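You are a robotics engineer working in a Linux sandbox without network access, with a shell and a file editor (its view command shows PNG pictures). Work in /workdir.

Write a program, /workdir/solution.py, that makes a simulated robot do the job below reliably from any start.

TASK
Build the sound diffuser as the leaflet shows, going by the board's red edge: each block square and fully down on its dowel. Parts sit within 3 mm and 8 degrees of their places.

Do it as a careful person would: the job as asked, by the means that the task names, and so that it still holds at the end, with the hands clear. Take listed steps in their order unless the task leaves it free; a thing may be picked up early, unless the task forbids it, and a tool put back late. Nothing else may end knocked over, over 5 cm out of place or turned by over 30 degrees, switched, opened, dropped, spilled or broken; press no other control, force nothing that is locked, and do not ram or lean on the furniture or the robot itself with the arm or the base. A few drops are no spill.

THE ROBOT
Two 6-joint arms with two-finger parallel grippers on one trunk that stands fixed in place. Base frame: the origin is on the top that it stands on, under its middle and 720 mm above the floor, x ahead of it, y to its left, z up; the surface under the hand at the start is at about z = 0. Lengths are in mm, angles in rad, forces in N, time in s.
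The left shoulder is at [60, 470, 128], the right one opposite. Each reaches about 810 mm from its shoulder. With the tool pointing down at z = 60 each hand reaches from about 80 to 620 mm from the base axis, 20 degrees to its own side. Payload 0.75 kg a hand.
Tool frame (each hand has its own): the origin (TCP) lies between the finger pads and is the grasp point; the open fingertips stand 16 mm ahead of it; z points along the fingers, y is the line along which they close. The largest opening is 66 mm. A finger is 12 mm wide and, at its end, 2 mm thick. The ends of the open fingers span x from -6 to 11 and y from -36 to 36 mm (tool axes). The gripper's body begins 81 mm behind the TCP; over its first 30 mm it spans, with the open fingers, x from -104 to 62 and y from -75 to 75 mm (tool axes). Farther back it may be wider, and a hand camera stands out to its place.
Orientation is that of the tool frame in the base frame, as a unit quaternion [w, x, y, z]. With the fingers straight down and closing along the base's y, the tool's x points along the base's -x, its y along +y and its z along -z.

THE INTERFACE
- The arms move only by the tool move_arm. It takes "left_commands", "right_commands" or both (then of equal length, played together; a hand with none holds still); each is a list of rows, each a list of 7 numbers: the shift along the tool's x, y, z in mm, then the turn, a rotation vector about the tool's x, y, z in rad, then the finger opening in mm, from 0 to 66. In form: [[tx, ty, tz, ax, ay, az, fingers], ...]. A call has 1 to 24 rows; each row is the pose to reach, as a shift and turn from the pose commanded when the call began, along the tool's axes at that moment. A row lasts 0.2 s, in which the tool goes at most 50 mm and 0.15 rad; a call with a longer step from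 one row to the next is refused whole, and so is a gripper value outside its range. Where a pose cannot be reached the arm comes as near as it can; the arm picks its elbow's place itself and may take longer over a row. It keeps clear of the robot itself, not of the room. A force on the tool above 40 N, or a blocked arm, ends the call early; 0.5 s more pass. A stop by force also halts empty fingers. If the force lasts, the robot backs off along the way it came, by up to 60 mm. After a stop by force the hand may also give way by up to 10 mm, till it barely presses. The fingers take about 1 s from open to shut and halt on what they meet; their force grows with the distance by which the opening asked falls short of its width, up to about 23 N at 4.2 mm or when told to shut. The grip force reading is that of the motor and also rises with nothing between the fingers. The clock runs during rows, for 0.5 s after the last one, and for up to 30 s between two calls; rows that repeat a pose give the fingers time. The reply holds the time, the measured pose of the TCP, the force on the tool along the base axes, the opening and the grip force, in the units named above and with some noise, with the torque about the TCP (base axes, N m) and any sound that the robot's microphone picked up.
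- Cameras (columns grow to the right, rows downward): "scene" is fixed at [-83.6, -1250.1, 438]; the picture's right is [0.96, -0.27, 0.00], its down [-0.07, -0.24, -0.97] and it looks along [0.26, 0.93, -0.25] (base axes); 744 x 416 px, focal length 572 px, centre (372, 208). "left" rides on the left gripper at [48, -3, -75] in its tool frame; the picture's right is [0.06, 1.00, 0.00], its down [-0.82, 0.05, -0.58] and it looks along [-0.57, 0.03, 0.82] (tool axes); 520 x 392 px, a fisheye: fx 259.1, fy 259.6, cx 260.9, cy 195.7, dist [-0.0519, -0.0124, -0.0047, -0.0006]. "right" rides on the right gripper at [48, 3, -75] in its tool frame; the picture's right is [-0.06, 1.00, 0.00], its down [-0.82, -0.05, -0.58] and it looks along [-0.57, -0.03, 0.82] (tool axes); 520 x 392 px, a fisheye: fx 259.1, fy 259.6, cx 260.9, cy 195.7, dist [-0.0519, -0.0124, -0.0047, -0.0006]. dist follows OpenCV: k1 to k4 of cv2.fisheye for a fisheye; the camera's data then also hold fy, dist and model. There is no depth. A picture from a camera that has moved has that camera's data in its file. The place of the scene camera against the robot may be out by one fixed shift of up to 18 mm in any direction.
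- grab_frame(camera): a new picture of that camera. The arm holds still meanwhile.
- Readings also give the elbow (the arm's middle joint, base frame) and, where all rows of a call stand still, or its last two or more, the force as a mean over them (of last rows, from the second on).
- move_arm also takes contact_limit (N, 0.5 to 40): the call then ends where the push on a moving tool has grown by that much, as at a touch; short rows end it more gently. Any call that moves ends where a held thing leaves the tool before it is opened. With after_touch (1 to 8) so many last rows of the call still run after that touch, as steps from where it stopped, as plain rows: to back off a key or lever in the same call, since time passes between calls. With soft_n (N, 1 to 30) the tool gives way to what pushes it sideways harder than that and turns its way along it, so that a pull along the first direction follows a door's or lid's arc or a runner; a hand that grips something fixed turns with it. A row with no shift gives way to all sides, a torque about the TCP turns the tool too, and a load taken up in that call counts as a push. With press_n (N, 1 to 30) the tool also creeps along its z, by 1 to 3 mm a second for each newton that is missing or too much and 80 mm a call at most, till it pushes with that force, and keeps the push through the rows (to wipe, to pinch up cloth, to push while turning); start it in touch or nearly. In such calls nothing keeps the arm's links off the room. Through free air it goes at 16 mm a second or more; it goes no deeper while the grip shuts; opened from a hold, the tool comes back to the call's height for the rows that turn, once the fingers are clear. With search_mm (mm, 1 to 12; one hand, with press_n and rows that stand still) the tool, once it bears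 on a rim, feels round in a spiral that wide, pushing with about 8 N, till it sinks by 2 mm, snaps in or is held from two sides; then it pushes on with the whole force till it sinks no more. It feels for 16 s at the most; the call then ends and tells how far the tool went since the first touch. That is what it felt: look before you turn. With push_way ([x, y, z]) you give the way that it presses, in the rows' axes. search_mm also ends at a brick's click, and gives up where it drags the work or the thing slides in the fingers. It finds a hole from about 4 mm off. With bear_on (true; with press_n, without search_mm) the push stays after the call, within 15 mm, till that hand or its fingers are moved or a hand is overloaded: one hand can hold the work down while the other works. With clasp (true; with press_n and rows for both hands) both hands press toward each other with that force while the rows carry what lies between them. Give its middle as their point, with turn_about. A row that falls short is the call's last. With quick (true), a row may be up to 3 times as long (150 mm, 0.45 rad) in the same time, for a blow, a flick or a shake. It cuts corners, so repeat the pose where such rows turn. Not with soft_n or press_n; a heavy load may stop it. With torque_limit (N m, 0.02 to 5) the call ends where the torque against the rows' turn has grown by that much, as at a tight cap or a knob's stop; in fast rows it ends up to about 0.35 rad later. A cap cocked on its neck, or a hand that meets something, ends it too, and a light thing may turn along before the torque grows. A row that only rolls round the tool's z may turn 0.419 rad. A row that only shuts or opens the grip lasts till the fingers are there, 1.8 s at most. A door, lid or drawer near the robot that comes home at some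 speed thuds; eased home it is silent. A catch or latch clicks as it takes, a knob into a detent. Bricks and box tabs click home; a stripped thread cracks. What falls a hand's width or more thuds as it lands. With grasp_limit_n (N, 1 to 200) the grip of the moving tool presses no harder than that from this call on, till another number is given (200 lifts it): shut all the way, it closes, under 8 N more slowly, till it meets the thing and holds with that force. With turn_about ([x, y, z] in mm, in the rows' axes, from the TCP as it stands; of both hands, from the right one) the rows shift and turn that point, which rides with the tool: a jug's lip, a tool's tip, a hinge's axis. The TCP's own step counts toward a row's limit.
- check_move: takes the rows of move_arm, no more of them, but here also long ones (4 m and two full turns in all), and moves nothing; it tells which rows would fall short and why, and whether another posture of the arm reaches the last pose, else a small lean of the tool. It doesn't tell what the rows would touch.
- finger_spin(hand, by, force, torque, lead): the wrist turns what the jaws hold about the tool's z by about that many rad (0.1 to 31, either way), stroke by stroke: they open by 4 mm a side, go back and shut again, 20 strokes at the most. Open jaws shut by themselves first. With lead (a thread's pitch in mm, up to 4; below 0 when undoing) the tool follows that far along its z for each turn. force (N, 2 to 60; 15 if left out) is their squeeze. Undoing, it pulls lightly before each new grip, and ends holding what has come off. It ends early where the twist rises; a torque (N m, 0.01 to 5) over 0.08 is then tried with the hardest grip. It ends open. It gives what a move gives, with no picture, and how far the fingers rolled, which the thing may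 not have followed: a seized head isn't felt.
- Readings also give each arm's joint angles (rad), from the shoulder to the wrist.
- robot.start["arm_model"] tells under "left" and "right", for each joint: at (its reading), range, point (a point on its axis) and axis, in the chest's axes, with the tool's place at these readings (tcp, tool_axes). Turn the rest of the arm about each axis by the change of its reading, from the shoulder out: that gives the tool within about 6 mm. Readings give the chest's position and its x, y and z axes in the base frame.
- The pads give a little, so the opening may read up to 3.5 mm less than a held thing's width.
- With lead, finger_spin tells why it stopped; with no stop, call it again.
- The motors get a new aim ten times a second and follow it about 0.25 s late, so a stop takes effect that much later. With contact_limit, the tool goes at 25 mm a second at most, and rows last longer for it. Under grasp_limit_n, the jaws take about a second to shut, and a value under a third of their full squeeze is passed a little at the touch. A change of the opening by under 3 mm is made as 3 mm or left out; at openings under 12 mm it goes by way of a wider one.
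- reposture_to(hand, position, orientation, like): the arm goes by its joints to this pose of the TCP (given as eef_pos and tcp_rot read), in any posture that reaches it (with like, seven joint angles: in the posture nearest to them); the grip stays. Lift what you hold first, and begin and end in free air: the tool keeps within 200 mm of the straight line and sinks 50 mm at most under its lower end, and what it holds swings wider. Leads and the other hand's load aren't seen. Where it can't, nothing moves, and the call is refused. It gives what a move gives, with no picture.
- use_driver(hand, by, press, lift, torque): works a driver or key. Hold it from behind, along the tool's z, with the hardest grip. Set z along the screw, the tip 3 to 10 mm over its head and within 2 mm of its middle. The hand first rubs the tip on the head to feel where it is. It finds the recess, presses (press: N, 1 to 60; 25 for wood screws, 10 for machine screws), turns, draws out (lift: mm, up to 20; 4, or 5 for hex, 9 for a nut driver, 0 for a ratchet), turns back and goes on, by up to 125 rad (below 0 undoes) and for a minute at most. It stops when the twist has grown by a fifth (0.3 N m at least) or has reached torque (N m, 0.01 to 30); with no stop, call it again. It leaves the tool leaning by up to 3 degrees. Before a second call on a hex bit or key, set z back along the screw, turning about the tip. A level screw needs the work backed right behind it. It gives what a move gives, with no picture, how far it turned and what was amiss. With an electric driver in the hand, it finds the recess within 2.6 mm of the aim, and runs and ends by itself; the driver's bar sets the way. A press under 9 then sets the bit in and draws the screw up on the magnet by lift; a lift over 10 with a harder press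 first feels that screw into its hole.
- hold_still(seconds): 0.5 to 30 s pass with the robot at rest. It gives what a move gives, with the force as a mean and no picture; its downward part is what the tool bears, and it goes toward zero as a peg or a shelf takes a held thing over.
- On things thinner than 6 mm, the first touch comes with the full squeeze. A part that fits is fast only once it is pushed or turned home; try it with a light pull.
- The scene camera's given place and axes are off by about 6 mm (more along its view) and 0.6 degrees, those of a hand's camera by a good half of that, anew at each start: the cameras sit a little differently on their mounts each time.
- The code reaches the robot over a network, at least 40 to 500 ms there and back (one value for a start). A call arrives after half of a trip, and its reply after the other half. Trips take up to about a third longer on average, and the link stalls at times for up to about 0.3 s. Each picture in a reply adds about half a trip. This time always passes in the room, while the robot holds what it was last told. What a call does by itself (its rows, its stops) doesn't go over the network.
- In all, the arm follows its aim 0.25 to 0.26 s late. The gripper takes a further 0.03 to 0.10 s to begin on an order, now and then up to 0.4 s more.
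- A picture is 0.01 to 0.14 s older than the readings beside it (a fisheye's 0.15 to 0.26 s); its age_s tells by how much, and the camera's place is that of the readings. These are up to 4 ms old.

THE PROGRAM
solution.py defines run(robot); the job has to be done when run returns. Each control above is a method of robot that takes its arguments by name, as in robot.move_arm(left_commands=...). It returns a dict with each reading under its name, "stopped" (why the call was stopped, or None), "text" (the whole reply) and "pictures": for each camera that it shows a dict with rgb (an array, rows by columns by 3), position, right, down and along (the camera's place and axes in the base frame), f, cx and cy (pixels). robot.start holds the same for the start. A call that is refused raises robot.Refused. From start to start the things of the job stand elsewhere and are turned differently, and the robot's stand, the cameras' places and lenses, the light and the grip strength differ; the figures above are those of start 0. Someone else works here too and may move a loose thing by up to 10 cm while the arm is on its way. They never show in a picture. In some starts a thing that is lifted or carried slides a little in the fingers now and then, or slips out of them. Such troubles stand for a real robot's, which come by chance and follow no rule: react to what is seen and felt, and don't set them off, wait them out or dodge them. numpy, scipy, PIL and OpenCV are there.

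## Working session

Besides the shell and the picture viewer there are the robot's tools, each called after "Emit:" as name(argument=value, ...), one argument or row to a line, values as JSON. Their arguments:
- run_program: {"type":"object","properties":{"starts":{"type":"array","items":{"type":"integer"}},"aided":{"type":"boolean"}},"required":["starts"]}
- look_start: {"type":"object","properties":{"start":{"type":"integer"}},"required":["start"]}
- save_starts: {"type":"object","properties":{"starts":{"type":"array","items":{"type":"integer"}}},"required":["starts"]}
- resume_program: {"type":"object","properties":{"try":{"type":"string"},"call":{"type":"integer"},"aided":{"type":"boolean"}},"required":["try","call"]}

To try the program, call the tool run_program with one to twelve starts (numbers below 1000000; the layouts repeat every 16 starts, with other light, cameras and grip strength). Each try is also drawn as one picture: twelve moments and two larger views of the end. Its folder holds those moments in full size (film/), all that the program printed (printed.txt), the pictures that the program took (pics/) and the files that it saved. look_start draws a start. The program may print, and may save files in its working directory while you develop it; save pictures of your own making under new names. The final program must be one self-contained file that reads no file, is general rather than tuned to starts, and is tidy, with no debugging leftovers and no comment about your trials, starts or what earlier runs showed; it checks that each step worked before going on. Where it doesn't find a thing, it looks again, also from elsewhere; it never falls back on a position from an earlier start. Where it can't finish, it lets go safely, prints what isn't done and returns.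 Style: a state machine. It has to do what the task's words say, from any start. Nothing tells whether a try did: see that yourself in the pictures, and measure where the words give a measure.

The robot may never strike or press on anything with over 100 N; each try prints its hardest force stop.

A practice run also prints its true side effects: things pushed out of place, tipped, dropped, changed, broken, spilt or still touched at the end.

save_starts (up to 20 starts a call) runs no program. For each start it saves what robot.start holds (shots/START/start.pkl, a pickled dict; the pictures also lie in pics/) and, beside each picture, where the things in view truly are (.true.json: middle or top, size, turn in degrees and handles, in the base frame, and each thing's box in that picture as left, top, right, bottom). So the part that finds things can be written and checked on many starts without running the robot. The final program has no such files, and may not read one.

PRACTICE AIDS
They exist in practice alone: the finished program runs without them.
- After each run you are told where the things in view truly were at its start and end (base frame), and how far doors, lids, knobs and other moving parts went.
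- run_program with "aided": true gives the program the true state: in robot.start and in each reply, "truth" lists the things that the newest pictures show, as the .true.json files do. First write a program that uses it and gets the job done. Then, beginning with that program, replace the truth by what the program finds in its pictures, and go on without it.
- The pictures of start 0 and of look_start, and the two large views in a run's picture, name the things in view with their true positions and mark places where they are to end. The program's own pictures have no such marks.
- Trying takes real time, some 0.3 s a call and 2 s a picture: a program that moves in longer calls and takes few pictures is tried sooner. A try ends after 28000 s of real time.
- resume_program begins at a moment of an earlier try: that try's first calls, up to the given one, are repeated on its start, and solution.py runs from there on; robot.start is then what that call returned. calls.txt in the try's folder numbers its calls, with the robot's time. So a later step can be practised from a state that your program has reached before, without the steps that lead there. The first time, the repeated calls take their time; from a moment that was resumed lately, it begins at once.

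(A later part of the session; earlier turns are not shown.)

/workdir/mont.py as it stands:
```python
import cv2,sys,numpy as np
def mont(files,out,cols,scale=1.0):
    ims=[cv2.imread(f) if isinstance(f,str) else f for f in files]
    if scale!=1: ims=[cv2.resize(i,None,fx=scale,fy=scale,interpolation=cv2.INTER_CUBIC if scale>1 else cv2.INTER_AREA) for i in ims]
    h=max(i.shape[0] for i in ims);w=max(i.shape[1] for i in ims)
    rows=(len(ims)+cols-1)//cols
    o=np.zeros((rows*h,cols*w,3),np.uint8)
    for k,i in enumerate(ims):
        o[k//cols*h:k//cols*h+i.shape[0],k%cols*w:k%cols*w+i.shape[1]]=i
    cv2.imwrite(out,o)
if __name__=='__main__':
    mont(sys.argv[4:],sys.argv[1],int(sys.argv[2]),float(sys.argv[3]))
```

```bash
cd /workdir && cat src/7_scene.py src/8_planning.py
```

```text
# ---------------------------------------------------------------- what is where

ROOM = Frame(pose())
FIXTURES = [Box(GREY, ROOM, (350, 0, -50), (900, 900, 50)),  # the table
            Box(GREY, ROOM, (770, 0, 300), (50, 900, 300)),  # the wall behind it
            Box(GREY, ROOM, (0, 0, 300), (25, 25, 300))]  # the robot's trunk
WIDE, NORMAL, NARROW = (16, 12, 8, 5, 3, 2), (8, 5, 3, 2, 2), (4, 2, 2)
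JITTER = [0.3, 0.3, 0.3, 0.07, 0.07, 0.07]
JUST_FOUND = [5, 5, 0, 0, 0, 8]


class Scene:
    """The board, the leaflet and the blocks, kept up to date together with the calibration."""

    def __init__(self, arms):
        self.arms, self.filter = arms, Filter()
        self.board = self.leaflet = None
        self.cells, self.plan, self.blocks = CELLS, {}, []
        self.fit, self.expected = Counter(), Counter()
        self.last_seen = []
        self.doubt_calibration()

    def doubt_calibration(self):
        for arm in self.arms:
            self.filter.reset(arm.base, [5, 5, 2, 0.4, 0.4, 1.2])
            self.filter.reset(arm.joints, [0, 0.5, 0.5, 4, 1.5, 4])
            self.filter.reset(arm.tool, JITTER)
            self.filter.reset(arm.camera, [3, 3, 6, 0.4, 0.4, 0.4])

    def placed(self):
        return {block.cell: block for block in self.blocks if block.cell}

    def loose(self):
        return [block for block in self.blocks if block.parent is None]

    def open_cells(self):
        return [cell for cell in self.cells if cell not in self.placed()]

    def missing(self):
        """How many blocks of each kind are yet to be found; any number till the plan is read."""
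        wanted = self.plan.values() or [*HEIGHTS] * len(CELLS)
        return Counter(wanted) - Counter(block.kind for block in self.blocks)

    def boxes(self, without=None):
        return (self.board.boxes(self.open_cells()) + ([self.leaflet.box()] if self.leaflet else [])
                + [block.box for block in self.blocks if block is not without])

    def obstacles(self, without=None):
        return Solids(self.boxes(without) + FIXTURES)

    def observe(self, view, reaches=NORMAL):
        """Refines the calibration and all that the picture shows."""
        view.arm.tool.local = pose()
        self.filter.reset(view.arm.tool, JITTER)
        self.filter.loosen(view.arm.joints, [0.02, 0.02, 0.02, 0.05, 0.05, 0.05])
        for block in self.loose():
            self.filter.loosen(block, [0.3, 0.3, 0, 0, 0, 0.5])
        for block in self.placed().values():
            self.filter.loosen(block, [0, 0, 0, 0, 0, 0.5])
        self.fit, self.expected = self.filter.update(view, self.boxes(), reaches)

    def agreement(self, *frames):
        """The share of these things' edges that the last picture showed where expected."""
        return sum(self.fit[f] for f in frames) / (sum(self.expected[f] for f in frames) + 1)

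    def board_agreement(self):
        return self.agreement(self.board, *self.placed().values())

    def put(self, block, parent, local, sigma, about=None):
        """Notes that the block now rides on this parent: a tool, the board, or None."""
        if block not in self.blocks:
            self.blocks.append(block)
        block.parent, block.local, block.cell = parent, local, None
        self.filter.reset(block, sigma, about)

    def forget(self, block):
        self.last_seen.append(block.world()[:3, 3])
        self.blocks.remove(block)
        self.filter.remove(block)

    def review(self, views, *rounds):
        """Fits the views in rounds that each start from the same doubt; returns how well."""
        saved = self.filter.save()
        for reaches in rounds:
            self.filter.restore(saved, keep_poses=True)
            shares = []
            for view in views:
                self.observe(view, reaches)
                shares.append(self.agreement(*self.expected))
        for view in views:
            view.arm.tool.local = pose()
            view.place()
        return np.mean(shares)

    def sight_board(self, views):
        """The board's pose as one arm's views give it, or None; roughly calibrates that arm."""
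        for first in views:
            first.place()
            place = find_board(first)
            if place is not None:
                saved, self.board = self.filter.save(), Board(place)
                self.filter.reset(self.board, [50, 50, 0, 0, 0, 20])
                found = self.review([first, *views], WIDE, WIDE) > 0.5
                self.filter.restore(saved, keep_poses=found)
                if found:
                    return self.board.local
        return None

    def calibrate(self, views, sightings):
        """Brings the two arms to agree on the board, given where each of them saw it."""
        first, second = sightings.values()
        half = difference(first, second) / 2
        self.board = Board(pose(first[:3, 3] + half[:3], rot(half[3:]) @ first[:3, :3]))
        self.filter.reset(self.board, [50, 50, 0, 0, 0, 20])
        for arm, place in sightings.items():
            arm.base.local = self.board.local @ inverse(place) @ arm.base.local
        self.review(views, WIDE, NORMAL)
        self.cells = find_dowels(views, self.board)

    def discover(self, views):
        """Looks in the views for the blocks that the plan needs and that aren't known."""
        for kind in sorted(self.missing(), reverse=True):
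            for spot in likely_spots(views, kind, self.blocks, HEIGHTS[kind])[:10]:
                if not self.missing()[kind]:
                    break
                block, sureness = examine(views, kind, spot, self.blocks)
                middle = apply(block.world(), np.array([block.box.centre]))
                if sureness > 0.48 and self.obstacles().gaps(middle).min() > 12:
                    self.put(block, None, block.local, JUST_FOUND)

    def take_stock(self, views):
        """Finds the blocks in rounds, as each round's blocks improve the calibration."""
        for _ in range(4):
            known = len(self.blocks)
            self.discover(views)
            self.doubt_calibration()
            for block in self.blocks:
                self.filter.reset(block, JUST_FOUND)
            self.review(views, WIDE, NORMAL)
            if len(self.blocks) == known:
                break

    def drop_vanished(self, view):
        """Forgets the loose blocks that should be in the picture and aren't; True if any."""
        gone = []
        for block in self.loose():
            area, on, _ = coverage(view, block, self.blocks)
            if area > 600 and on < 0.45 and self.agreement(block) < 0.4:
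                gone.append(block)
        for block in gone:
            self.forget(block)
        return bool(gone)

    def take(self, block, arm, hold):
        """Notes that the fingers have shut on the block, which centres and squares it."""
        off = difference(pose(), inverse(arm.tool.world()) @ block.world() @ hold)
        local = pose(off[:3] * [1, 0, 1], rot_y(off[4])) @ inverse(hold)
        self.put(block, arm.tool, local, [1.5, 0.6, 1.5, 0.5, 2, 0.5], about=arm.tool.world())

    def observe_holding(self, view, block):
        """Like observe, allowing for the block to have slid between the fingers."""
        tool, before, fits = view.arm.tool.world(), self.filter.save(), []
        for slide, reaches in ((0.3, NORMAL), (3, WIDE + NARROW), (4, WIDE + NARROW)):
            self.filter.restore(before)
            view.place()
            if len(fits) == 2:
                match_silhouette([view], block, self.blocks, (2, 0, 3, 0, 4, 0), about=tool)
            self.filter.loosen(block, slide * np.array([1, 0.1, 1, 0.1, 1.3, 0.1]), about=tool)
            self.observe(view, reaches)
            fits.append((self.agreement(block) - 0.03 * slide, self.filter.save(),
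                         self.fit, self.expected))
            if self.agreement(block) > 0.75:
                break
        _, best, self.fit, self.expected = max(fits, key=lambda fit: fit[0])
        self.filter.restore(best)

    def seating(self, block, cell):
        """How far a block on the board is off its seat: aside, up, leaning and turned."""
        off = inverse(Board.seat(cell)) @ block.local
        turn = (np.arctan2(off[1, 0], off[0, 0]) / DEG + 45) % 90 - 45
        return np.array([np.hypot(*off[:2, 3]), off[2, 3], np.arccos(min(off[2, 2], 1)) / DEG, turn])

    def seat(self, block, cell):
        """Notes that the block is down on its dowel."""
        local = Board.seat(cell) @ pose(R=rot_z(self.seating(block, cell)[3] * DEG))
        self.put(block, self.board, local, [0.3, 0.3, 0.2, 0.15, 0.15, 1.5])
        block.cell = cell


# ---------------------------------------------------------------- planning

Grip = namedtuple("Grip", "tilt depth")
Move = namedtuple("Move", "cost arm block hold goal cell")
GRIPS = [Grip(tilt * DEG, depth) for tilt in (0, 10, 20, 28, -12) for depth in (6, 15)]
QUARTERS = [pose(R=rot_z(k * np.pi / 2)) for k in range(4)]
RELAY_COST = 4


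def hold_of(block, grip):
    """The tool's pose in the frame of a block that it holds with this grip."""
    return tool_pose((0, 0, block.height - grip.depth), 0, grip.tilt)


def hand_points(opening):
    """Points over the fingers, the gripper's body and the cameras, in the tool's frame."""
    sections = [(16, -3, 10, 3), (0, -6, 14, 8), (-12, -9, 18, 12), (-25, -12, 22, 16),
                (-38, -16, 26, 20), (-50, -20, 30, 26), (-62, -23, 30, 40)]
    finger = np.concatenate([grid(np.linspace(low, high, 3), np.linspace(0, out, 3), [z])
                             for z, low, high, out in sections]) + [0, opening / 2, 0]
    return np.r_[finger, finger * [1, -1, 1],
                 grid(range(-30, 31, 15), range(-75, 76, 15), [-78]),
                 grid(range(-104, -30, 15), range(-30, 31, 15), [-81, -125]),
                 grid((34, 48, 62), (-18, 0, 18), [-60, -90])]


HAND = hand_points(OPEN)


def room_round(arm, points, obstacles):
    """The least distance from these points to the obstacles and to the arm's own shoulder."""
    own = np.hypot(*(points - arm.shoulder[:3, 3]).T[:2]).min() - SHOULDER_RADIUS
    return min(own, obstacles.gaps(points).min())


def awkwardness(arm, T, obstacles, rise):
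    """What it costs to bring the tool straight down to T from rise above; inf if it can't be."""
    q = np.array([arm.solve(raised(T, height)) for height in (0, rise)])
    slack = min((q - JOINT_LOW).min(), (JOINT_HIGH - q).min())
    if slack < 0 or arm.elbow_room(q[1]) < 0:
        return np.inf
    gap = room_round(arm, apply(T, HAND), obstacles)
    if gap < 2.5:
        return np.inf
    return 6 / min(gap, 25) + 0.15 / (slack + 0.1) + 0.1 * abs(q[0, 5])


def grip_cost(block, grip):
    """Leaning hides the foot of a tall block from the camera, and a deep grip is firmer."""
    return (grip.tilt / DEG / 22) ** 4 * block.height / 100 + 0.4 * (grip.depth < 10)


def best_turn(arm, place, hold, obstacles, rise):
    """The cheapest of the four quarter turns of a hold on a block at this place, with its cost."""
    return min(((awkwardness(arm, place @ turn @ hold, obstacles, rise), turn) for turn in QUARTERS),
               key=lambda choice: choice[0])


def neighbours(scene, cell):
    """The placed blocks round a cell, each with the way in which it lies."""
    return [((Board.seat(other) - Board.seat(cell))[:2, 3], block)
            for other, block in scene.placed().items()
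            if cell and np.abs(np.subtract(other, cell)).max() == 1]


class Planner:
    """Chooses which block goes where, with which hand and grip."""

    def __init__(self, scene, arms):
        self.scene, self.arms = scene, arms

    def pickings(self, block):
        """For each arm and grip that can take the block: the cost and the quarter turn."""
        return self.ways(block, block.world(), 25)

    def settings(self, block, cell):
        """The same for setting the block into the cell."""
        rise = max([DOWEL_LENGTH] + [other.height for _, other in neighbours(self.scene, cell)])
        return self.ways(block, raised(self.scene.board.world() @ Board.seat(cell), 4), rise + 4)

    def ways(self, block, place, rise):
        obstacles = self.scene.obstacles(without=block)
        ways = {(arm, grip): best_turn(arm, place, hold_of(block, grip), obstacles, rise)
                for arm in self.arms for grip in GRIPS}
        return {key: way for key, way in ways.items() if np.isfinite(way[0])}

    @staticmethod
    def joined(block, pickings, settings, place, parent=None, cell=None):
        """The cheapest move that picks and sets with one arm and grip, or None."""
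        moves = []
        for arm, grip in (key for key in pickings if key in settings):
            (first, taken), (second, given) = pickings[arm, grip], settings[arm, grip]
            moves.append(Move(first + second + grip_cost(block, grip), arm, block,
                              taken @ hold_of(block, grip),
                              Frame(place @ given @ inverse(taken), parent), cell))
        return min(moves, key=lambda move: move.cost, default=None)

    def free_places(self, block):
        """Poses on the table with room around them, those between the arms first."""
        obstacles = Solids(self.scene.boxes() + FIXTURES[1:])
        spots = grid(range(110, 480, 20), range(-300, 301, 20), [0])
        room = np.array([obstacles.gaps(spot + [[0, 0, 15]]).min() for spot in spots])
        order = np.argsort(np.hypot(spots[:, 0] - 60, 470 + np.abs(spots[:, 1]))
                           - 3 * np.minimum(room, 75))
        return [pose(spots[i], rot_z(yaw * DEG)) for i in order if room[i] > 45 for yaw in (0, 45)]

    def relay(self, block, pickings, settings=None):
        """A move to a free place, if given one from which one of the settings can follow."""
        moves = []
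        for place in self.free_places(block)[:60]:
            there = self.ways(block, place, 25)
            move = self.joined(block, pickings, there, place)
            onward = self.joined(block, there, there if settings is None else settings, place)
            if move and onward:
                moves.append(move._replace(cost=move.cost + onward.cost))
            if len(moves) == 6:
                break
        return min(moves, key=lambda move: move.cost, default=None)

    def next_move(self, kind):
        """The next move toward placing the blocks of this kind, or None."""
        scene = self.scene
        blocks = [block for block in scene.loose() if block.kind == kind]
        cells = [cell for cell in scene.open_cells() if scene.plan[cell] == kind]
        if not blocks:
            return None
        pickings = [self.pickings(block) for block in blocks]
        settings = [self.settings(blocks[0], cell) for cell in cells]
        moves, costs = {}, np.zeros((len(blocks), len(cells)))
        for (i, block), (j, cell) in itertools.product(enumerate(blocks), enumerate(cells)):
            move = self.joined(block, pickings[i], settings[j], Board.seat(cell), scene.board, cell)
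            costs[i, j] = RELAY_COST + min([cost + grip_cost(block, grip) for (_, grip), (cost, _)
                                            in settings[j].items()], default=100)
            if move and move.cost < costs[i, j]:
                moves[i, j], costs[i, j] = move, move.cost
        pairs = sorted(zip(*linear_sum_assignment(costs)), key=lambda pair: costs[pair])
        for i, j in pairs:
            move = moves.get((i, j)) or self.relay(blocks[i], pickings[i], settings[j])
            if move:
                return move
        return self.make_room(blocks[pairs[0][0]])

    def make_room(self, block):
        """A move that takes a near neighbour of the block out of the way, or None."""
        def distance(other):
            return np.linalg.norm(difference(block.world(), other.world())[:2])

        for other in sorted(self.scene.loose(), key=distance)[1:4]:
            move = self.relay(other, self.pickings(other)) if distance(other) < 120 else None
            if move:
                return move
        return None

    def route(self, arm, end, held=None):
        """Stations that take the hand up, clear across and down to the end."""
        obstacles, start, points = self.scene.obstacles(without=held), arm.tool.world(), HAND
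        if held:
            outline = grid(*[(-1, 0, 1)] * 2, np.linspace(-1, 1, 5)) * held.box.half
            points = np.r_[HAND, apply(held.local, outline + held.box.centre)]
        choices = []
        for height, detour in itertools.product(range(70, 290, 20), (0, 90, 180)):
            over = [raised(T, max(0, height - T[2, 3])) for T in (start, end)]
            if detour:
                over.insert(1, pose((-detour, 0, 0)) @ arm.line(*over, [0.5])[0])
            choices.append((height + detour, over))
        best = -np.inf, None
        for _, over in sorted(choices, key=lambda choice: choice[0]):
            gap = min(room_round(arm, apply(T, points), obstacles) for pair in zip(over, over[1:])
                      for T in arm.line(*pair, np.linspace(0, 1, 14)))
            best = max(best, (gap, over), key=lambda choice: choice[0])
            if gap > 25:
                break
        over = [T for T in best[1]
                if min(np.abs(T - start).max(), np.abs(T - end).max()) > 1]
        return [*over, end]
```

```bash
cd /workdir && cat src/9_states.py; cat dev_tail.py; cat build.sh; cat ed.py
```

```text
# ---------------------------------------------------------------- the state machine

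# Where the left hand looks from: x, y, z, heading and tilt. The right hand mirrors them.
MIDDLE_OUTLOOKS = [(300, 70, 235, 70, 10), (320, 50, 205, 90, 5), (270, 40, 200, 25, 0),
                   (250, 130, 170, 50, 20), (320, 90, 200, -5, 35), (330, 0, 200, 0, 45),
                   (380, 160, 175, 125, 20)]
SIDE_OUTLOOKS = [(430, 270, 230, 0, 0), (490, 350, 220, 10, 10), (380, 400, 230, 90, 0),
                 (250, 320, 230, 0, 0), (140, 200, 230, 90, 0), (170, 80, 215, 80, 5)]
PARKED = (290, 330, 230, 30, 0)
HOVER = 5  # how far over a dowel or a neighbour's top a block is lined up
DOWEL_GATE = 12.5  # the height at which a block that misses its dowel comes to rest
SEATED = [2.5, 1.8, 2.5, 5]  # limits for what Scene.seating gives


class GiveUp(Exception):
    """A step has failed too often."""


class Builder:
    """Each state is a method that does one step, checks it and returns the next state."""

    def __init__(self, robot):
        self.robot = robot
        self.arms = [Arm(robot, "left"), Arm(robot, "right")]
        self.scene = Scene(self.arms)
        self.planner = Planner(self.scene, self.arms)
        self.arm = self.move = self.block = None
        self.views, self.gates = [], []
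        self.tries = Counter()

    def run(self):
        state = self.survey
        while state:
            try:
                state = state()
            except (Blocked, self.robot.Refused):
                state = self.report if state == self.withdraw else self.recover
            except GiveUp as reason:
                print(f"Giving up: {reason}.")
                state = self.withdraw

    # ------------------------------------------------------------ shared steps

    def attempt(self, trouble, limit, subject=None):
        self.tries[trouble, subject] += 1
        if self.tries[trouble, subject] > limit:
            raise GiveUp(trouble)
        return self.tries[trouble, subject] - 1

    def held(self):
        return self.block if self.block and self.block.parent is self.arm.tool else None

    def go(self, T):
        self.arm.travel(*self.planner.route(self.arm, T, self.held()))

    def use(self, arm):
        """Makes this the working arm; the other one waits at its own side."""
        if arm is not self.arm:
            self.go(self.arm.outlook(*PARKED))
            self.arm = arm

    def look(self, reaches=NORMAL):
        view = self.arm.picture()
        self.scene.observe(view, reaches)
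        return view

    def still_holding(self):
        return SIDE - 4.5 < self.arm.width < SIDE + 3

    def height(self):
        return -difference(self.block.world(), self.move.goal.world())[2]

    def target(self, height):
        """Where the held block should be at this height: a little clear of the neighbours."""
        ways = [(0, 0)] + [way for way, other in neighbours(self.scene, self.move.cell)
                           if DOWEL_GATE + 10 < height < other.height + 20]
        aside = -1.5 * np.sign(np.max(ways, 0) + np.min(ways, 0))
        return pose(self.scene.board.world()[:3, :3] @ [*aside, height]) @ self.move.goal.world()

    def sink(self, height):
        """Lowers the held block to this height; False if it rests on something above that."""
        for _ in range(2):
            goal = self.target(height)
            if self.height() < DOWEL_GATE - 2:
                goal[:2, 3] = self.block.world()[:2, 3]
            self.arm.nudge(self.block, goal, square=False)
            if self.height() < height + 2:
                return True
        return False

    def outlooks(self):
        """Arms and poses to look from: round the places where blocks were, then all over."""
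        for place in self.scene.last_seen[-2:]:
            arm = self.arm if self.arm.side * place[1] > -60 else self.arms[int(place[1] < 0)]
            x, y, _ = place - arm.shoulder[:3, 3]
            for turn in (0, 70, -70):
                yield arm, tool_pose((*place[:2], 210), np.arctan2(y, x) + turn * DEG)
        for turn in (0, 25):
            for arm in sorted(self.arms, key=lambda arm: arm is not self.arm):
                for x, y, z, heading, tilt in [*SIDE_OUTLOOKS, *MIDDLE_OUTLOOKS]:
                    yield arm, arm.outlook(x, y, z, heading - turn, tilt)

    # ------------------------------------------------------------ finding things

    def survey(self):
        turn = 25 * self.attempt("the board is not found", 3)
        for arm in self.arms:
            arm.reposture(arm.outlook(*PARKED))
        tours = {}
        for self.arm in self.arms:
            tours[self.arm] = views = []
            for x, y, z, heading, tilt in [*MIDDLE_OUTLOOKS, *SIDE_OUTLOOKS, PARKED]:
                self.arm.travel(self.arm.outlook(x, y + turn, z, heading - turn, tilt))
                views.append(self.arm.picture())
            self.arm.white = white_of(views)
            for view in views:
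                view.develop(self.arm.white)
        middle = len(MIDDLE_OUTLOOKS)
        sightings = {arm: self.scene.sight_board(views[:middle]) for arm, views in tours.items()}
        if any(place is None for place in sightings.values()):
            return self.survey
        self.views = [view for pair in zip(*tours.values()) for view in pair]
        self.scene.calibrate(self.views[:2 * middle], sightings)
        return self.read_leaflet

    def read_leaflet(self):
        scene, views = self.scene, self.views[:2 * len(MIDDLE_OUTLOOKS)]
        scene.leaflet = find_leaflet(views, scene.blocks)
        scene.take_stock(self.views)
        for aside in (0, 70, -70, 140, -140, 210, -210):
            x, y = scene.leaflet.world()[:2, 3] if scene.leaflet else (450, 0)
            self.use(self.arms[int(y + aside < 0)])
            heading = -np.arctan2(aside, 250) if scene.leaflet else 0
            self.go(tool_pose((x - 120, y + aside, 175), heading, 35 * DEG))
            views.append(self.look())
            scene.leaflet = find_leaflet(views, scene.blocks)
            if scene.leaflet:
                scene.plan = read_plan(views, scene.leaflet, scene.cells, scene.blocks)
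            if scene.plan:
                return self.choose
        raise GiveUp("the leaflet cannot be read")

    def search(self):
        self.attempt("the blocks are not where they are seen", 15)
        scene, views = self.scene, []
        for arm, T in self.outlooks():
            if scene.obstacles().gaps(apply(arm.leaned_into_reach(T), HAND)).min() > 20:
                self.use(arm)
                self.go(T)
                views.append(self.look())
                scene.discover(views)
            if not scene.missing():
                scene.review(views, WIDE)
                scene.last_seen.clear()
                return self.choose
        raise GiveUp("a block is not found")

    # ------------------------------------------------------------ moving one block

    def choose(self):
        scene = self.scene
        if not scene.open_cells():
            return self.inspect
        if scene.missing():
            return self.search
        kind = min((scene.plan[cell] for cell in scene.open_cells()), key=HEIGHTS.get)
        self.move = self.planner.next_move(kind)
        if self.move is None:
            raise GiveUp(f"no {NAMES[kind]} block can be brought to its place")
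        self.block = self.move.block
        self.attempt("a block cannot be moved", 8, self.block)
        return self.approach

    def approach(self):
        scene, block = self.scene, self.block
        self.use(self.move.arm)
        self.arm.opening = OPEN
        depth = block.height - self.move.hold[2, 3]
        for move, rise in ((self.go, 65), (self.arm.travel, 25)):
            move(raised(block.world() @ self.move.hold, depth + rise))
            scene.filter.loosen(block, [2, 2, 0, 0, 0, 3])
            scene.drop_vanished(self.look(WIDE))
            if block in scene.blocks and scene.agreement(block) < 0.55:
                scene.forget(block)
            if block not in scene.blocks or scene.missing():
                return self.choose
        return self.grasp

    def grasp(self):
        arm, T = self.arm, self.block.world() @ self.move.hold
        arm.travel(raised(T, 3), pace=0.4)
        arm.steer(arm.tool, T, within=1.5, height_within=1.5)
        arm.set_fingers(SHUT)
        if not self.still_holding():
            arm.set_fingers(OPEN)
            return self.choose
        self.scene.take(self.block, arm, self.move.hold)
        return self.lift

    def lift(self):
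        self.arm.travel(raised(self.arm.tool.world(), 30), pace=0.5)
        if not self.still_holding():
            return self.lost
        self.scene.observe_holding(self.arm.picture(), self.block)
        return self.carry

    def carry(self):
        tops = {other.height for _, other in neighbours(self.scene, self.move.cell)}
        self.gates = sorted(tops | {DOWEL_GATE}, reverse=True)
        self.go(self.target(self.gates[0] + 16) @ inverse(self.block.local))
        return self.align

    def align(self):
        if not self.still_holding():
            return self.lost
        self.scene.observe_holding(self.arm.picture(), self.block)
        self.arm.steer(self.block, self.target(self.gates[0] + HOVER), within=0.9)
        return self.lower

    def lower(self):
        first, last = self.gates[0] - 4, self.gates[1] + HOVER + 3 if self.gates[1:] else -0.5
        for height in np.linspace(first, last, 2 + int((first - last) / 10)):
            if not self.sink(height):
                return self.release if self.height() < DOWEL_GATE / 2 else self.back_off
        self.gates.pop(0)
        return self.align if self.gates else self.release

    def back_off(self):
        self.attempt("a block does not go onto its dowel", 12, self.block)
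        self.arm.steer(self.block, self.target(self.gates[0] + HOVER + 7), within=3, height_within=3)
        self.scene.filter.loosen(self.scene.board, [1, 1, 0, 0, 0, 0.4])
        return self.align

    def release(self):
        scene, arm, block = self.scene, self.arm, self.block
        place = block.world()
        arm.set_fingers(OPEN)
        if self.move.cell:
            scene.put(block, scene.board, self.move.goal.local, [1, 1, 4, 2, 2, 4])
            scene.filter.loosen(scene.board, [0.5, 0.5, 0, 0, 0, 0.2])
        else:
            scene.put(block, None, pose(place[:3, 3] * [1, 1, 0], self.move.goal.local[:3, :3]),
                      [3, 3, 0, 0, 0, 4])
        arm.travel(raised(arm.tool.world(), 50), pace=0.5)
        return self.verify if self.move.cell else self.choose

    def verify(self):
        scene, block, cell = self.scene, self.block, self.move.cell
        self.look(NARROW)
        if scene.agreement(block) > 0.4 and (np.abs(scene.seating(block, cell)) < SEATED).all():
            scene.seat(block, cell)
            return self.choose
        print("NOT SEATED")
        scene.seat(block, cell)
        return self.choose

    # ------------------------------------------------------------ mishaps and the end

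    def lost(self):
        self.scene.forget(self.block)
        self.block = None
        self.arm.travel(raised(self.arm.tool.world(), 40))
        self.arm.set_fingers(OPEN)
        return self.choose

    def recover(self):
        self.attempt("the arm keeps being stopped", 10)
        arm = self.arm
        arm.travel(raised(arm.tool.world(), 40), pace=0.5)
        arm.reposture(raised(arm.tool.world(), 20))
        if self.held():
            return self.carry if self.still_holding() else self.lost
        return self.choose if self.scene.plan else self.survey

    def inspect(self):
        for outlook in MIDDLE_OUTLOOKS[:3]:
            self.go(self.arm.outlook(*outlook))
            self.look()
        return self.withdraw

    def withdraw(self):
        self.arm.set_fingers(OPEN)
        self.go(self.arm.outlook(*PARKED))
        return self.report

    def report(self):
        for cell in self.scene.open_cells():
            print(f"Not done: row {cell[0] + 1}, column {cell[1] + 1}.")


def run(robot):
    Builder(robot).run()


# ================= development wrapper
import pickle,traceback,time as _time,os
np.set_printoptions(precision=1,suppress=True,linewidth=220)
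class _Rec:
    def __init__(s,robot): s.r=robot;s.log=[];s.Refused=robot.Refused;s.start=robot.start;s.t=0;s.truth=None
    def __getattr__(s,name):
        def f(**k):
            try: r=getattr(s.r,name)(**k)
            except s.Refused as e: s.log.append((name,k,str(e)));print('REFUSED',name,e);raise
            c={a:b for a,b in r.items() if a!='pictures'};c['pictures']={h:{a:b for a,b in p.items() if a!='rgb'} for h,p in (r.get('pictures') or {}).items()}
            s.log.append((name,k,c));s.t=r.get('t',s.t)
            for a,b in r.items():
                if 'sound' in a or 'out of reach' in a or (a=='stopped' and b): print('  !!',len(s.log),a,b)
            return r
        return f
_B=None
def _d(x): return np.r_[x[:3],x[3:]/DEG]
def _wrap(cls,name,after=None,before=None):
    g=getattr(cls,name)
    def f(s,*a,**k):
        if before: before(s,*a,**k)
        r=g(s,*a,**k)
        if after: after(s,r,*a,**k)
        return r
    f.__name__=name;setattr(cls,name,f)
def _state(n):
    def b(s):
        m=s.move;x=''
        if n=='approach': x='%s %s at %s -> %s cost %.1f tilt %.0f depth %.0f'%(m.arm.hand,NAMES[m.block.kind],m.block.world()[:3,3],m.cell or m.goal.world()[:3,3],m.cost,np.arctan2(m.hold[2,0],-m.hold[2,2])/-DEG,m.block.height-m.hold[2,3])
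        print('STATE',n,'call',len(s.robot.log),'t',s.robot.t,x)
    return b
for _n in STATE_NAMES:
    if hasattr(Builder,_n): _wrap(Builder,_n,before=_state(_n))
_wrap(Arm,'picture',after=lambda s,v: setattr(v,'n',len(s.robot.log)))
_OBS={}
def _obs(s,r,v,reaches=None):
    if getattr(s,'_h',0): return
    _OBS[v.n]=(v.arm.hand,v.T.copy(),v.arm.white,v.arm.width,[(b.kind,b.frame.world(v.q),b.centre,b.half) for b in s.boxes()])
    if v.n==len(_B.robot.log) and _B.block in s.blocks:
        b=_B.block;x=''
        if b.parent is v.arm.tool: x='inhand %s err %s'%(_d(difference(pose(),b.local@_B.move.hold)),_d(difference(_B.move.goal.world(),b.world())))
        elif b.parent is s.board and _B.move.cell: x='seating %s'%s.seating(b,_B.move.cell)
        else: x='at %s'%b.world()[:3,3]
        print('   obs',v.n,'all %.2f board %.2f block %.2f/%d'%(s.agreement(*s.expected),s.board_agreement(),s.agreement(b),s.expected[b]),x,'bd',_d(difference(pose(),s.board.local))[[0,1,5]])
_wrap(Scene,'observe',after=_obs)
def _oh(s,r,v,b): s._h=0;v.place();_obs(s,r,v)
_wrap(Scene,'observe_holding',before=lambda s,v,b:setattr(s,'_h',1),after=_oh)
def _nb(s,fr,goal,square=True): s._was=_d(difference(goal,fr.world()));s._q=s.joints.read;s._a=s.aim
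_wrap(Arm,'nudge',before=_nb,after=lambda s,r,fr,goal,square=True: print('      nudge',len(s.robot.log),'zs'[square]+' %.1f'%goal[2,3],'was',s._was[:3],'now',_d(difference(goal,fr.world())),'dq',((s.joints.read-s._q)*1e3).round(),'bias',(s.bias*1e3).round(),'F',s.force.round()))
def run(robot):
    global _B
    r=_Rec(robot);_B=Builder(r);t0=_time.process_time()
    try: _B.run()
    except Exception: print('CRASH',traceback.format_exc())
    print('END t',r.t,'calls',len(r.log),'placed',len(_B.scene.placed()),'cpu',round(_time.process_time()-t0))
    print('SEAT',np.abs([_B.scene.seating(b,c) for c,b in _B.scene.placed().items()]+[[0]*4]).max(0))
    pickle.dump((r.log,_OBS),open(os.environ.get('LOGNAME_','log.pkl'),'wb'))
    print(' '*3000)
#!/bin/bash
cd /workdir; cat src/[1-9]*.py > solution.py
if [ "$1" != final ]; then echo "STATE_NAMES='survey read_leaflet search choose approach grasp lift carry align lower back_off release verify lost recover finish inspect press relocate_board reseat withdraw'.split()" >> solution.py; cat dev_tail.py >> solution.py; fi
python -c "import solution"
import glob
def _p(p): return glob.glob('/workdir/src/%s_*.py'%p)[0] if isinstance(p,int) else p
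def sub(p,a,b):
    p=_p(p);s=open(p).read();assert s.count(a)==1,(p,a,s.count(a));open(p,'w').write(s.replace(a,b))
def between(p,a,b,t):
    p=_p(p);s=open(p).read();i=s.index(a);j=s.index(b,i) if b else len(s);open(p,'w').write(s[:i]+t+s[j:])
```

```bash
cd /workdir && cat t35.py; cat t34.py; cat replay.py; cat summ.py; cat seg.sh; cat show.py; ls; ls runs | tail -30
```

```text
from lab import *
import json
def layout(s):
    T={tuple(t['centre']):t for f in glob.glob(f'shots/{s}/pics/*.true.json') for t in (lambda j: j if isinstance(j,list) else j['things'])(json.load(open(f)))}
    return truthblocks(T.values())
if __name__=='__main__':
  for s in range(16):
    arms=[Arm(None,h) for h in('left','right')];S=Scene(arms);S.board=Board(pose((348,0,-100)));S.blocks=layout(s);P=Planner(S,arms);o=''
    for b in S.blocks:
        if min(np.hypot(*(b.local-a.shoulder)[:2,3]) for a in arms)<230:
            w=P.pickings(b);o+=' %s%s:%s'%('YBON'[b.kind],b.local[:2,3].round(),sorted({(a.hand[0],round(g.tilt/DEG)) for a,g in w}))
    print(s,o.replace("'",'').replace('(','').replace(')','').replace(',',''))
from lab import *
import re
D=pickle.load(open('runs/018_start24/log.pkl','rb'));print(Counter(re.sub(r'[-\d.]+','#',d[2])[:150] for d in D).most_common(6))
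bad=np.array(['body' in d[2] or 'itself' in d[2] for d in D]);P=np.array([apply(d[0],HAND) for d in D]);Q=np.array([d[1] for d in D])
def show(n,g,k): print(n,'bad',np.sort(g[k&bad])[-10:].round(),'good',np.percentile(g[k&~bad],[0,5,10,20,30,50]).round(),(k&bad).sum(),(g[k&~bad]<g[k&bad].max()).sum())
k=np.arange(len(D))<300
show('axis',np.hypot(P[...,0]-60,P[...,1]+470).min(1),k)
for top in(100,128,160):
    show('capsule%d'%top,np.linalg.norm(P-np.stack([60+0*P[...,0],-470+0*P[...,0],np.clip(P[...,2],0,top)],-1),axis=2).min(1),k)
show('pole',np.hypot(P[...,0],P[...,1]).min(1),~k)
jl=np.array(['joint' in d[2] for d in D]);k&=~jl
R=P-[60,-470,0];d=np.linalg.norm(R-np.clip(R,0,[0,0,128]),axis=2)
for i in [i for i in np.argsort(-d.min(1)) if k[i] and bad[i]][:9]: print(R[i,d[i].argmin()].round(),HAND[d[i].argmin()],(D[i][0][:3,3]-[60,-470,0]).round(),Q[i])
print((k&~bad).sum(),np.percentile(d.min(1)[k&~bad],[0,5,10,20,30,50]).round())
k=(np.arange(len(D))>=300)&~jl;d=np.hypot(P[...,0],P[...,1])
for i in [i for i in np.argsort(-d.min(1)) if k[i] and bad[i]][:4]: print(P[i,d[i].argmin()].round(),HAND[d[i].argmin()])
print(Counter(re.search(r'joint (\d)',D[i][2])[1] for i in np.flatnonzero(jl)),Q[jl][:6],D[np.flatnonzero(jl)[0]][2])
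"""replay(run, module, until) feeds the logged replies to a module's Builder"""
import glob,pickle,cv2,importlib.util,sys,numpy as np
np.set_printoptions(precision=2,suppress=True,linewidth=200)
class Stop(BaseException): pass
class Replay:
    class Refused(Exception): pass
    def __init__(s,run,until=10**9):
        d=glob.glob(f'/workdir/runs/{run}*')[0];s.all=pickle.load(open(d+'/log.pkl','rb'))[0];s.n=0;s.until=until;s.start={}
        fs=sorted(glob.glob(d+'/pics/*.png'),key=lambda f:int(f.split('/')[-1].split('_')[0]));idx=[i for i,e in enumerate(s.all) if e[0]=='grab_frame'];s.fs=dict(zip(idx,fs[len(fs)-len(idx):]))
    def __getattr__(s,name):
        if name.startswith('__'): raise AttributeError
        def f(**k):
            if s.n>=min(s.until,len(s.all)): raise Stop('end')
            n,k0,r=s.all[s.n]
            if n!=name: raise Stop('diverged at %d'%s.n)
            s.n+=1
            if isinstance(r,str): raise s.Refused(r)
            if n=='grab_frame': h=k0['camera'];r=dict(r,pictures={h:dict(r['pictures'][h],rgb=cv2.imread(s.fs[s.n-1])[...,::-1])})
            return r
        return f
def module(run=None):
    """the clean program of a run (or of src) as module 'sol'"""
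    import types
    src=open(glob.glob(f'/workdir/runs/{run}*')[0]+'/solution.py').read().split('STATE_NAMES=')[0] if run else ''.join(open(f).read() for f in sorted(glob.glob('/workdir/src/*.py')))
    m=types.ModuleType('sol');sys.modules['sol']=m;open('/tmp/sol.py','w').write(src);exec(compile(src,'/tmp/sol.py','exec'),m.__dict__);return m
def replay(run,m,until=10**9):
    B=m.Builder(Replay(run,until));m.B=B
    try: B.run()
    except Stop as e: print(run,e)
    return B
import sys,glob,re
AB=dict(survey='V',read_leaflet='F',search='S',choose='',grasp='',lift='',carry='',align='a',lower='',back_off='B',release='r',verify='',lost='L',recover='X',finish='.',inspect='I',press='P',relocate_board='D',reseat='R',withdraw='W')
for d in sorted(glob.glob(f'/workdir/runs/{sys.argv[1]}*')):
    o=d.split('/')[-1]+' ';n=0
    for l in open(d+'/printed.txt'):
        w=l.split()
        if not w: continue
        if w[0]=='STATE':
            if w[1]=='approach':
                m=re.search(r'-> (\(.*\)|\[.*\]) cost (\S+) tilt (\S+) depth (\S+)',l);c=re.sub(r'\D','',m[1]) if m[1][0]=='(' else '*'
                o+=' %s:%s%s%s/%d%s '%(w[3],w[6][0],dict(yellow='Y',blue='B',orange='O',brown='N')[w[7]],c,float(m[3]),'d' if float(m[4])>10 else '')
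            else: o+=AB.get(w[1],'<'+w[1]+'>')
        elif w[0] in('obs','nudge') or l.startswith('Not done'): n+=l.startswith('Not done')
        else: o+=' ['+l.strip()[:110]+']'
    print(o,'notdone',n,'\n')
#!/bin/bash
# seg.sh run from to [nonudge]
awk -v a=$2 -v b=$3 -v nn=$4 '{n=($1=="STATE")?$4:$2} n+0>=a && n+0<=b && !(nn && $1=="nudge")' /workdir/runs/$1*/printed.txt | sed -E 's/ +/ /g; s/\[ /[/g; s/ \]/]/g; s/([0-9])\.([] ])/\1\2/g; s/^ nudge//; s/STATE //' | cut -c1-170
from lab import *
def load(run):
    d=glob.glob(f'/workdir/runs/{run}*')[0];log,obs=pickle.load(open(d+'/log.pkl','rb'));fs=sorted(glob.glob(d+'/pics/*.png'),key=lambda f:int(f.split('/')[-1].split('_')[0]))[3:]
    idx=[i+1 for i,e in enumerate(log) if e[0]=='grab_frame'];return log,obs,dict(zip(idx,fs))
def view(L,n):
    log,obs,fs=L;h,T,white,width,bx=obs[n];a=Arm(None,h);a.white=white;a.width=width
    v=View(dict(log[n-1][2]['pictures'][h],rgb=cv2.imread(fs[n])[...,::-1]),a);v.T=T;v.origin=T[:3,3]
    return v,[Box(k,Frame(W),c,hf) for k,W,c,hf in bx]
if __name__=='__main__':
    L=load(sys.argv[1]);mode=sys.argv[2];ims=[]
    for n in map(int,sys.argv[3:]):
        n=min(L[1],key=lambda k:abs(k-n));v,bx=view(L,n)
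        for m in mode:
            if m=='o': im=draw(v,bx,1)
            if m=='O': im=draw(v,bx,2)[:520,200:840]
            if m=='c': im=classes(v)
            if m=='C': im=cv2.resize(classes(v),None,fx=2,fy=2)[:520,200:840]
            if m=='r': im=v.raw[...,::-1].copy()
            if m=='R': im=cv2.resize(v.raw[...,::-1],None,fx=2,fy=2,interpolation=cv2.INTER_CUBIC)[:520,200:840]
            im=im.copy();cv2.putText(im,str(n),(5,20),0,.6,(255,255,255),2);ims.append(im)
    mont(ims,'/workdir/v/a.png',min(len(ims),2 if mode.isupper() or len(ims)==4 else 3))
body.py
build.sh
cal1.pkl
cal2.pkl
cal3.pkl
collect.py
dev_tail.py
ed.py
exp_head.py
geo.py
kin.py
lab.py
lab1.npy
lab1.pkl
lab2.npy
lab3.npy
leaf.pkl
leaf2.pkl
mont.py
multi.py
pics
replay.py
runs
scat.py
seg.sh
shots
show.py
solution.py
src
src_v1
src_v2
start0
stats.py
summ.py
sysid.py
t1.py
t10.py
t11.py
t12.py
t13.py
t14.py
t15.py
t16.py
t17.py
t18.py
t19.py
t2.py
t20.py
t21.py
t22.py
t23.py
t24.py
t25.py
t26.py
t27.py
t28.py
t29.py
t3.py
t30.py
t31.py
t32.py
t33.py
t34.py
t35.py
t4.py
t5.py
t6.py
t7.py
t8.py
t9.py
train.py
v
vis.py
008_start21
008_start22
008_start24
008_start25
008_start26
008_start27
008_start29
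008_start30
009_start17
010_start17
010_start18
010_start19
010_start22
011_start22
012_start22
013_start22
014_start22
015_start22
016_start18
016_start19
016_start20
017_start21
017_start23
017_start24
017_start25
017_start26
017_start27
017_start28
017_start29
018_start24
```

```bash
cd /workdir && export OMP_NUM_THREADS=1 && ./build.sh && time python t35.py
```

```text
0  B[ 187. -410.]:[]
1 
2 
3  Y[ 219. -308.]:[r -12 r 0 r 10 r 20 r 28]
4  Y[203. 321.]:[l -12 l 0 l 10 l 20 l 28]
5  Y[128. 280.]:[l -12 l 10 l 20 l 28] B[ 216. -445.]:[r -12 r 28]
6  Y[180. 299.]:[l -12 l 0 l 10 l 20 l 28]
7  Y[139. 281.]:[l -12 l 0 l 10 l 20 l 28]
8  Y[267. 401.]:[l -12 l 0 l 10 l 20 l 28] Y[ 168. -307.]:[r -12 r 0 r 10 r 20 r 28] Y[ 179. -405.]:[]
9  Y[114. 280.]:[l -12 l 10 l 20 l 28]
10  Y[123. 259.]:[l -12 l 0 l 10 l 20 l 28]
11  Y[ 167. -329.]:[r -12 r 0 r 10 r 20 r 28] Y[211. 347.]:[l -12 l 0 l 10 l 20 l 28]
12  Y[185. 340.]:[l -12 l 10 l 20 l 28]
13  Y[163. 334.]:[l -12 l 20 l 28]
14  Y[219. 324.]:[l -12 l 0 l 10 l 20 l 28] Y[ 194. -310.]:[r -12 r 0 r 10 r 20 r 28]
15  Y[207. 345.]:[l -12 l 0 l 10 l 20 l 28] Y[ 249. -365.]:[r -12 r 0 r 10 r 20 r 28]
real	0m1.548s
user	0m1.511s
sys	0m0.036s
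```

```bash
cd /workdir && export OMP_NUM_THREADS=1 && python t34.py; cat lab.py; sed -n '/^def run/,$p' runs/018_start24/solution.py | tail -40
```

```text
[('every row is in reach', 280), ("right hand would fall short: row # (row #: the arm would meet the robot's body; short by # mm and # rad; no clear posture reaches the last pose from h", 133), ('right hand would fall short: row # (row #: joint # at its end (# is at the shoulder); short by # mm and # rad; another posture of the arm reaches the ', 33), ("right hand would fall short: row # (row #: the arm would meet the robot's body; short by # mm and # rad; another posture of the arm reaches the last p", 2), ("right hand would fall short: row #, # (row #: the arm would meet the robot's body; short by # mm and # rad; no clear posture reaches the last pose fro", 1), ('right hand would fall short: row # (row #: joint # at its end (# is at the shoulder); short by # mm and # rad; no clear posture reaches the last pose ', 1)]
axis bad [ 74.  75.  76.  77.  77.  83.  86.  92.  94. 104.] good [ 3. 14. 26. 46. 64. 93.] 80 126
capsule100 bad [ 77.  78.  79.  80.  85.  87.  90. 101. 104. 105.] good [ 55.  69.  76.  88. 101. 123.] 80 73
capsule128 bad [ 75.  76.  76.  77.  77.  83.  86.  96.  96. 104.] good [ 39.  53.  63.  73.  89. 112.] 80 91
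capsule160 bad [ 74.  75.  76.  77.  77.  83.  86.  94.  94. 104.] good [ 18.  37.  47.  64.  77. 106.] 80 108
pole bad [20. 21. 21. 24. 25. 27. 28. 30. 32. 35.] good [ 1.  6. 10. 31. 39. 53.] 56 26
[ 96. -42. 112.] [-30.  75. -78.] [156.   3.  30.] [-0.37 -0.13  2.56  0.34  1.12 -2.66]
[ 54.  78. 142.] [-30.  75. -78.] [ 11. 141.  59.] [ 1.1  -0.26  2.55  0.29  1.27 -2.66]
[ 85. -39. 147.] [-30.  75. -78.] [157. -15.  64.] [-0.42 -0.34  2.55  0.27  1.19 -2.46]
[ -3.  85. 114.] [ 30. -75. -78.] [-30. 156.  31.] [ 1.29 -0.25  2.65  0.43  1.03  0.73]
[ 49.  68. 115.] [-30. -75. -78.] [101. 124.  33.] [ 1.08 -0.36  2.66 -0.19  0.93  2.17]
[ 49.  59. 114.] [-30. -75. -78.] [116.  93.  30.] [ 1.06 -0.3   2.67 -0.34  1.01  2.4 ]
[ 60.  48. 120.] [ 62. -18. -60.] [81. 77. 39.] [ 0.62 -0.26  2.62  0.09  1.21  0.15]
[ 12.  75. 105.] [-30. -75. -78.] [ 44. 157.  35.] [ 1.06 -0.5   2.75  0.26  0.82  1.81]
[ 46.  48. 165.] [-30.  75. -78.] [ 53. 128.  87.] [ 1.18 -0.67  2.63  0.    1.18 -2.25]
205 [ 39.  52.  63.  75.  90. 112.]
[-11.  33. 134.] [  0.  75. -78.]
[ -8.  31. 158.] [ 62.  18. -60.]
[-28. -13. 251.] [ 30. -54. -50.]
[ 27.  -9. 103.] [ 30.  68. -62.]
Counter({'6': 34}) [[-0.08 -0.22  2.35 -0.19  1.31  2.64]
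 [ 0.08 -0.35  2.45 -0.13  1.37  2.8 ]
 [ 1.04 -1.04  2.5  -0.21  1.29 -2.63]
 [ 1.88 -0.75  2.4  -0.15  1.34 -2.37]
 [ 1.49 -0.26  2.42  0.21  1.43 -2.77]
 [ 1.61 -0.14  2.48  0.07  0.97 -2.83]] right hand would fall short: row 3 (row 3: joint 6 at its end (1 is at the shoulder); short by 11.0 mm and 0.646 rad; another posture of the arm reaches the last pose)
import glob,pickle,time,sys
for f in sorted(glob.glob('/workdir/src/*.py')): exec(compile(open(f).read(),f,'exec'))
from mont import mont
np.set_printoptions(precision=2,suppress=True,linewidth=200)
COL=np.array([(0,230,255),(255,80,0),(0,120,255),(30,50,120),(0,0,255),(130,180,200),(90,90,90)],np.float32)
def classes(v): return (COLOUR_TABLE[v.index]@COL).astype(np.uint8)
def draw(v,boxes,sc=2,reach=2):
    im=np.clip(v.rgb[...,::-1],0,255).astype(np.uint8).copy();im[~v.free]=im[~v.free]*.7+[40,0,0]
    im=cv2.resize(im,None,fx=sc,fy=sc,interpolation=cv2.INTER_CUBIC)
    S=Solids(boxes,v.q);E=find_edges(v,S,reach)
    if E is not None:
      for a,b,w,n in zip(v.project(S.points(E.box,E.unit)),E.target,E.weight,E.normal):
        e=(b-a)@n
        cv2.circle(im,tuple(((a+.5)*sc*16-8).astype(int).tolist()),18,(0,0,255) if w<.01 else (0,255,0) if abs(e)<1 else (255,0,255),-1,cv2.LINE_AA,4)
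    return im
def xyy(T): return np.r_[T[:2,3],np.arctan2(T[1,0],T[0,0])/DEG]
def truthblocks(th):
    K={v:k for k,v in HEIGHTS.items()}
    return [Block(K[int(t['size'][2])],pose([*t['centre'][:2],0],rot_z(t['yaw']*DEG))) for t in th]
def labelled(v,boxes,n=150,rng=np.random.default_rng(0)):
    """raw colours and their kinds"""
    S=Solids(boxes,v.q);U=grid(np.arange(0,392,2),np.arange(0,520,2))[:,::-1];D=v.rays(U);k,d=S.cast(v.origin,D)
    X=v.origin+D*(-v.origin[2]/np.minimum(D[:,2:],-1e-3))
    k=np.where(np.isfinite(d)|((X[:,0]>110)&(X[:,0]<450)&(abs(X[:,1])<400)),k,20).reshape(196,260).astype(np.uint8);k[k==PAPER]=20
    k[~v.free[::2,::2]]=20;K=np.ones((5,5),np.uint8);k[cv2.erode(k,K)!=cv2.dilate(k,K)]=20;k=k.ravel()
    im=cv2.GaussianBlur(v.raw.astype(np.float32),(0,0),.8);out=[]
    dw=S.centre[S.kind==DOWEL]
    if len(dw):
        near=np.linalg.norm(np.cross(D[k==FLOOR,None],dw-v.origin),axis=2).min(1)<11;k[np.flatnonzero(k==FLOOR)[near]]=20
        P=np.r_[dw+[0,0,1],dw+[0,0,5]];dd=np.linalg.norm(P-v.origin,axis=1);at=v.at(v.project(P));ok=v.free[at]&(dd<260)
        for o in((4,0,0),(-4,0,0),(0,4,0),(0,-4,0)): ok&=S.cast(v.origin,(P+o-v.origin)/dd[:,None])[1]>dd
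        out.append(np.c_[im[at][ok],np.full(ok.sum(),DOWEL)])
    for c in range(7):
        i=np.flatnonzero(k==c)
        if len(i): i=rng.choice(i,min(len(i),int(np.sqrt(len(i))*2)),replace=False);out.append(np.c_[im[::2,::2].reshape(-1,3)[i],np.full(len(i),c)])
    return np.concatenate(out) if out else np.zeros((0,4))
def run(robot):
    rng=np.random.default_rng(0);out=[]
    a=Arm(robot,'left');b=Arm(robot,'right')
    b.reposture(b.outlook(300,330,230,30,0));a.reposture(a.outlook(300,330,230,30,0))
    while len(out)<450:
        if len(out)<300: r=rng.uniform(60,220);w=rng.uniform(-.3,1.9);p=(60+r*np.cos(w),-470+r*np.sin(w),rng.uniform(20,200))
        else: p=(rng.uniform(-40,140),rng.uniform(-160,120),rng.uniform(20,200))
        T=tool_pose(p,rng.uniform(-np.pi,np.pi),rng.choice([0,10,20,28,-12,-25])*DEG);q=b.solve(T)
        if min((q-JOINT_LOW).min(),(JOINT_HIGH-q).min())<0: continue
        o=inverse(forward(b.aim)[0]);rows=[[*difference(pose(),o@forward(x)[0]).tolist(),56] for x in np.linspace(b.aim,q,4)[1:]]
        try: r=robot.check_move(right_commands=rows);out.append((T,q,r['text']))
        except robot.Refused as e: out.append((T,q,'REF '+str(e)))
    pickle.dump(out,open('log.pkl','wb'));print(' '*3000)
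```

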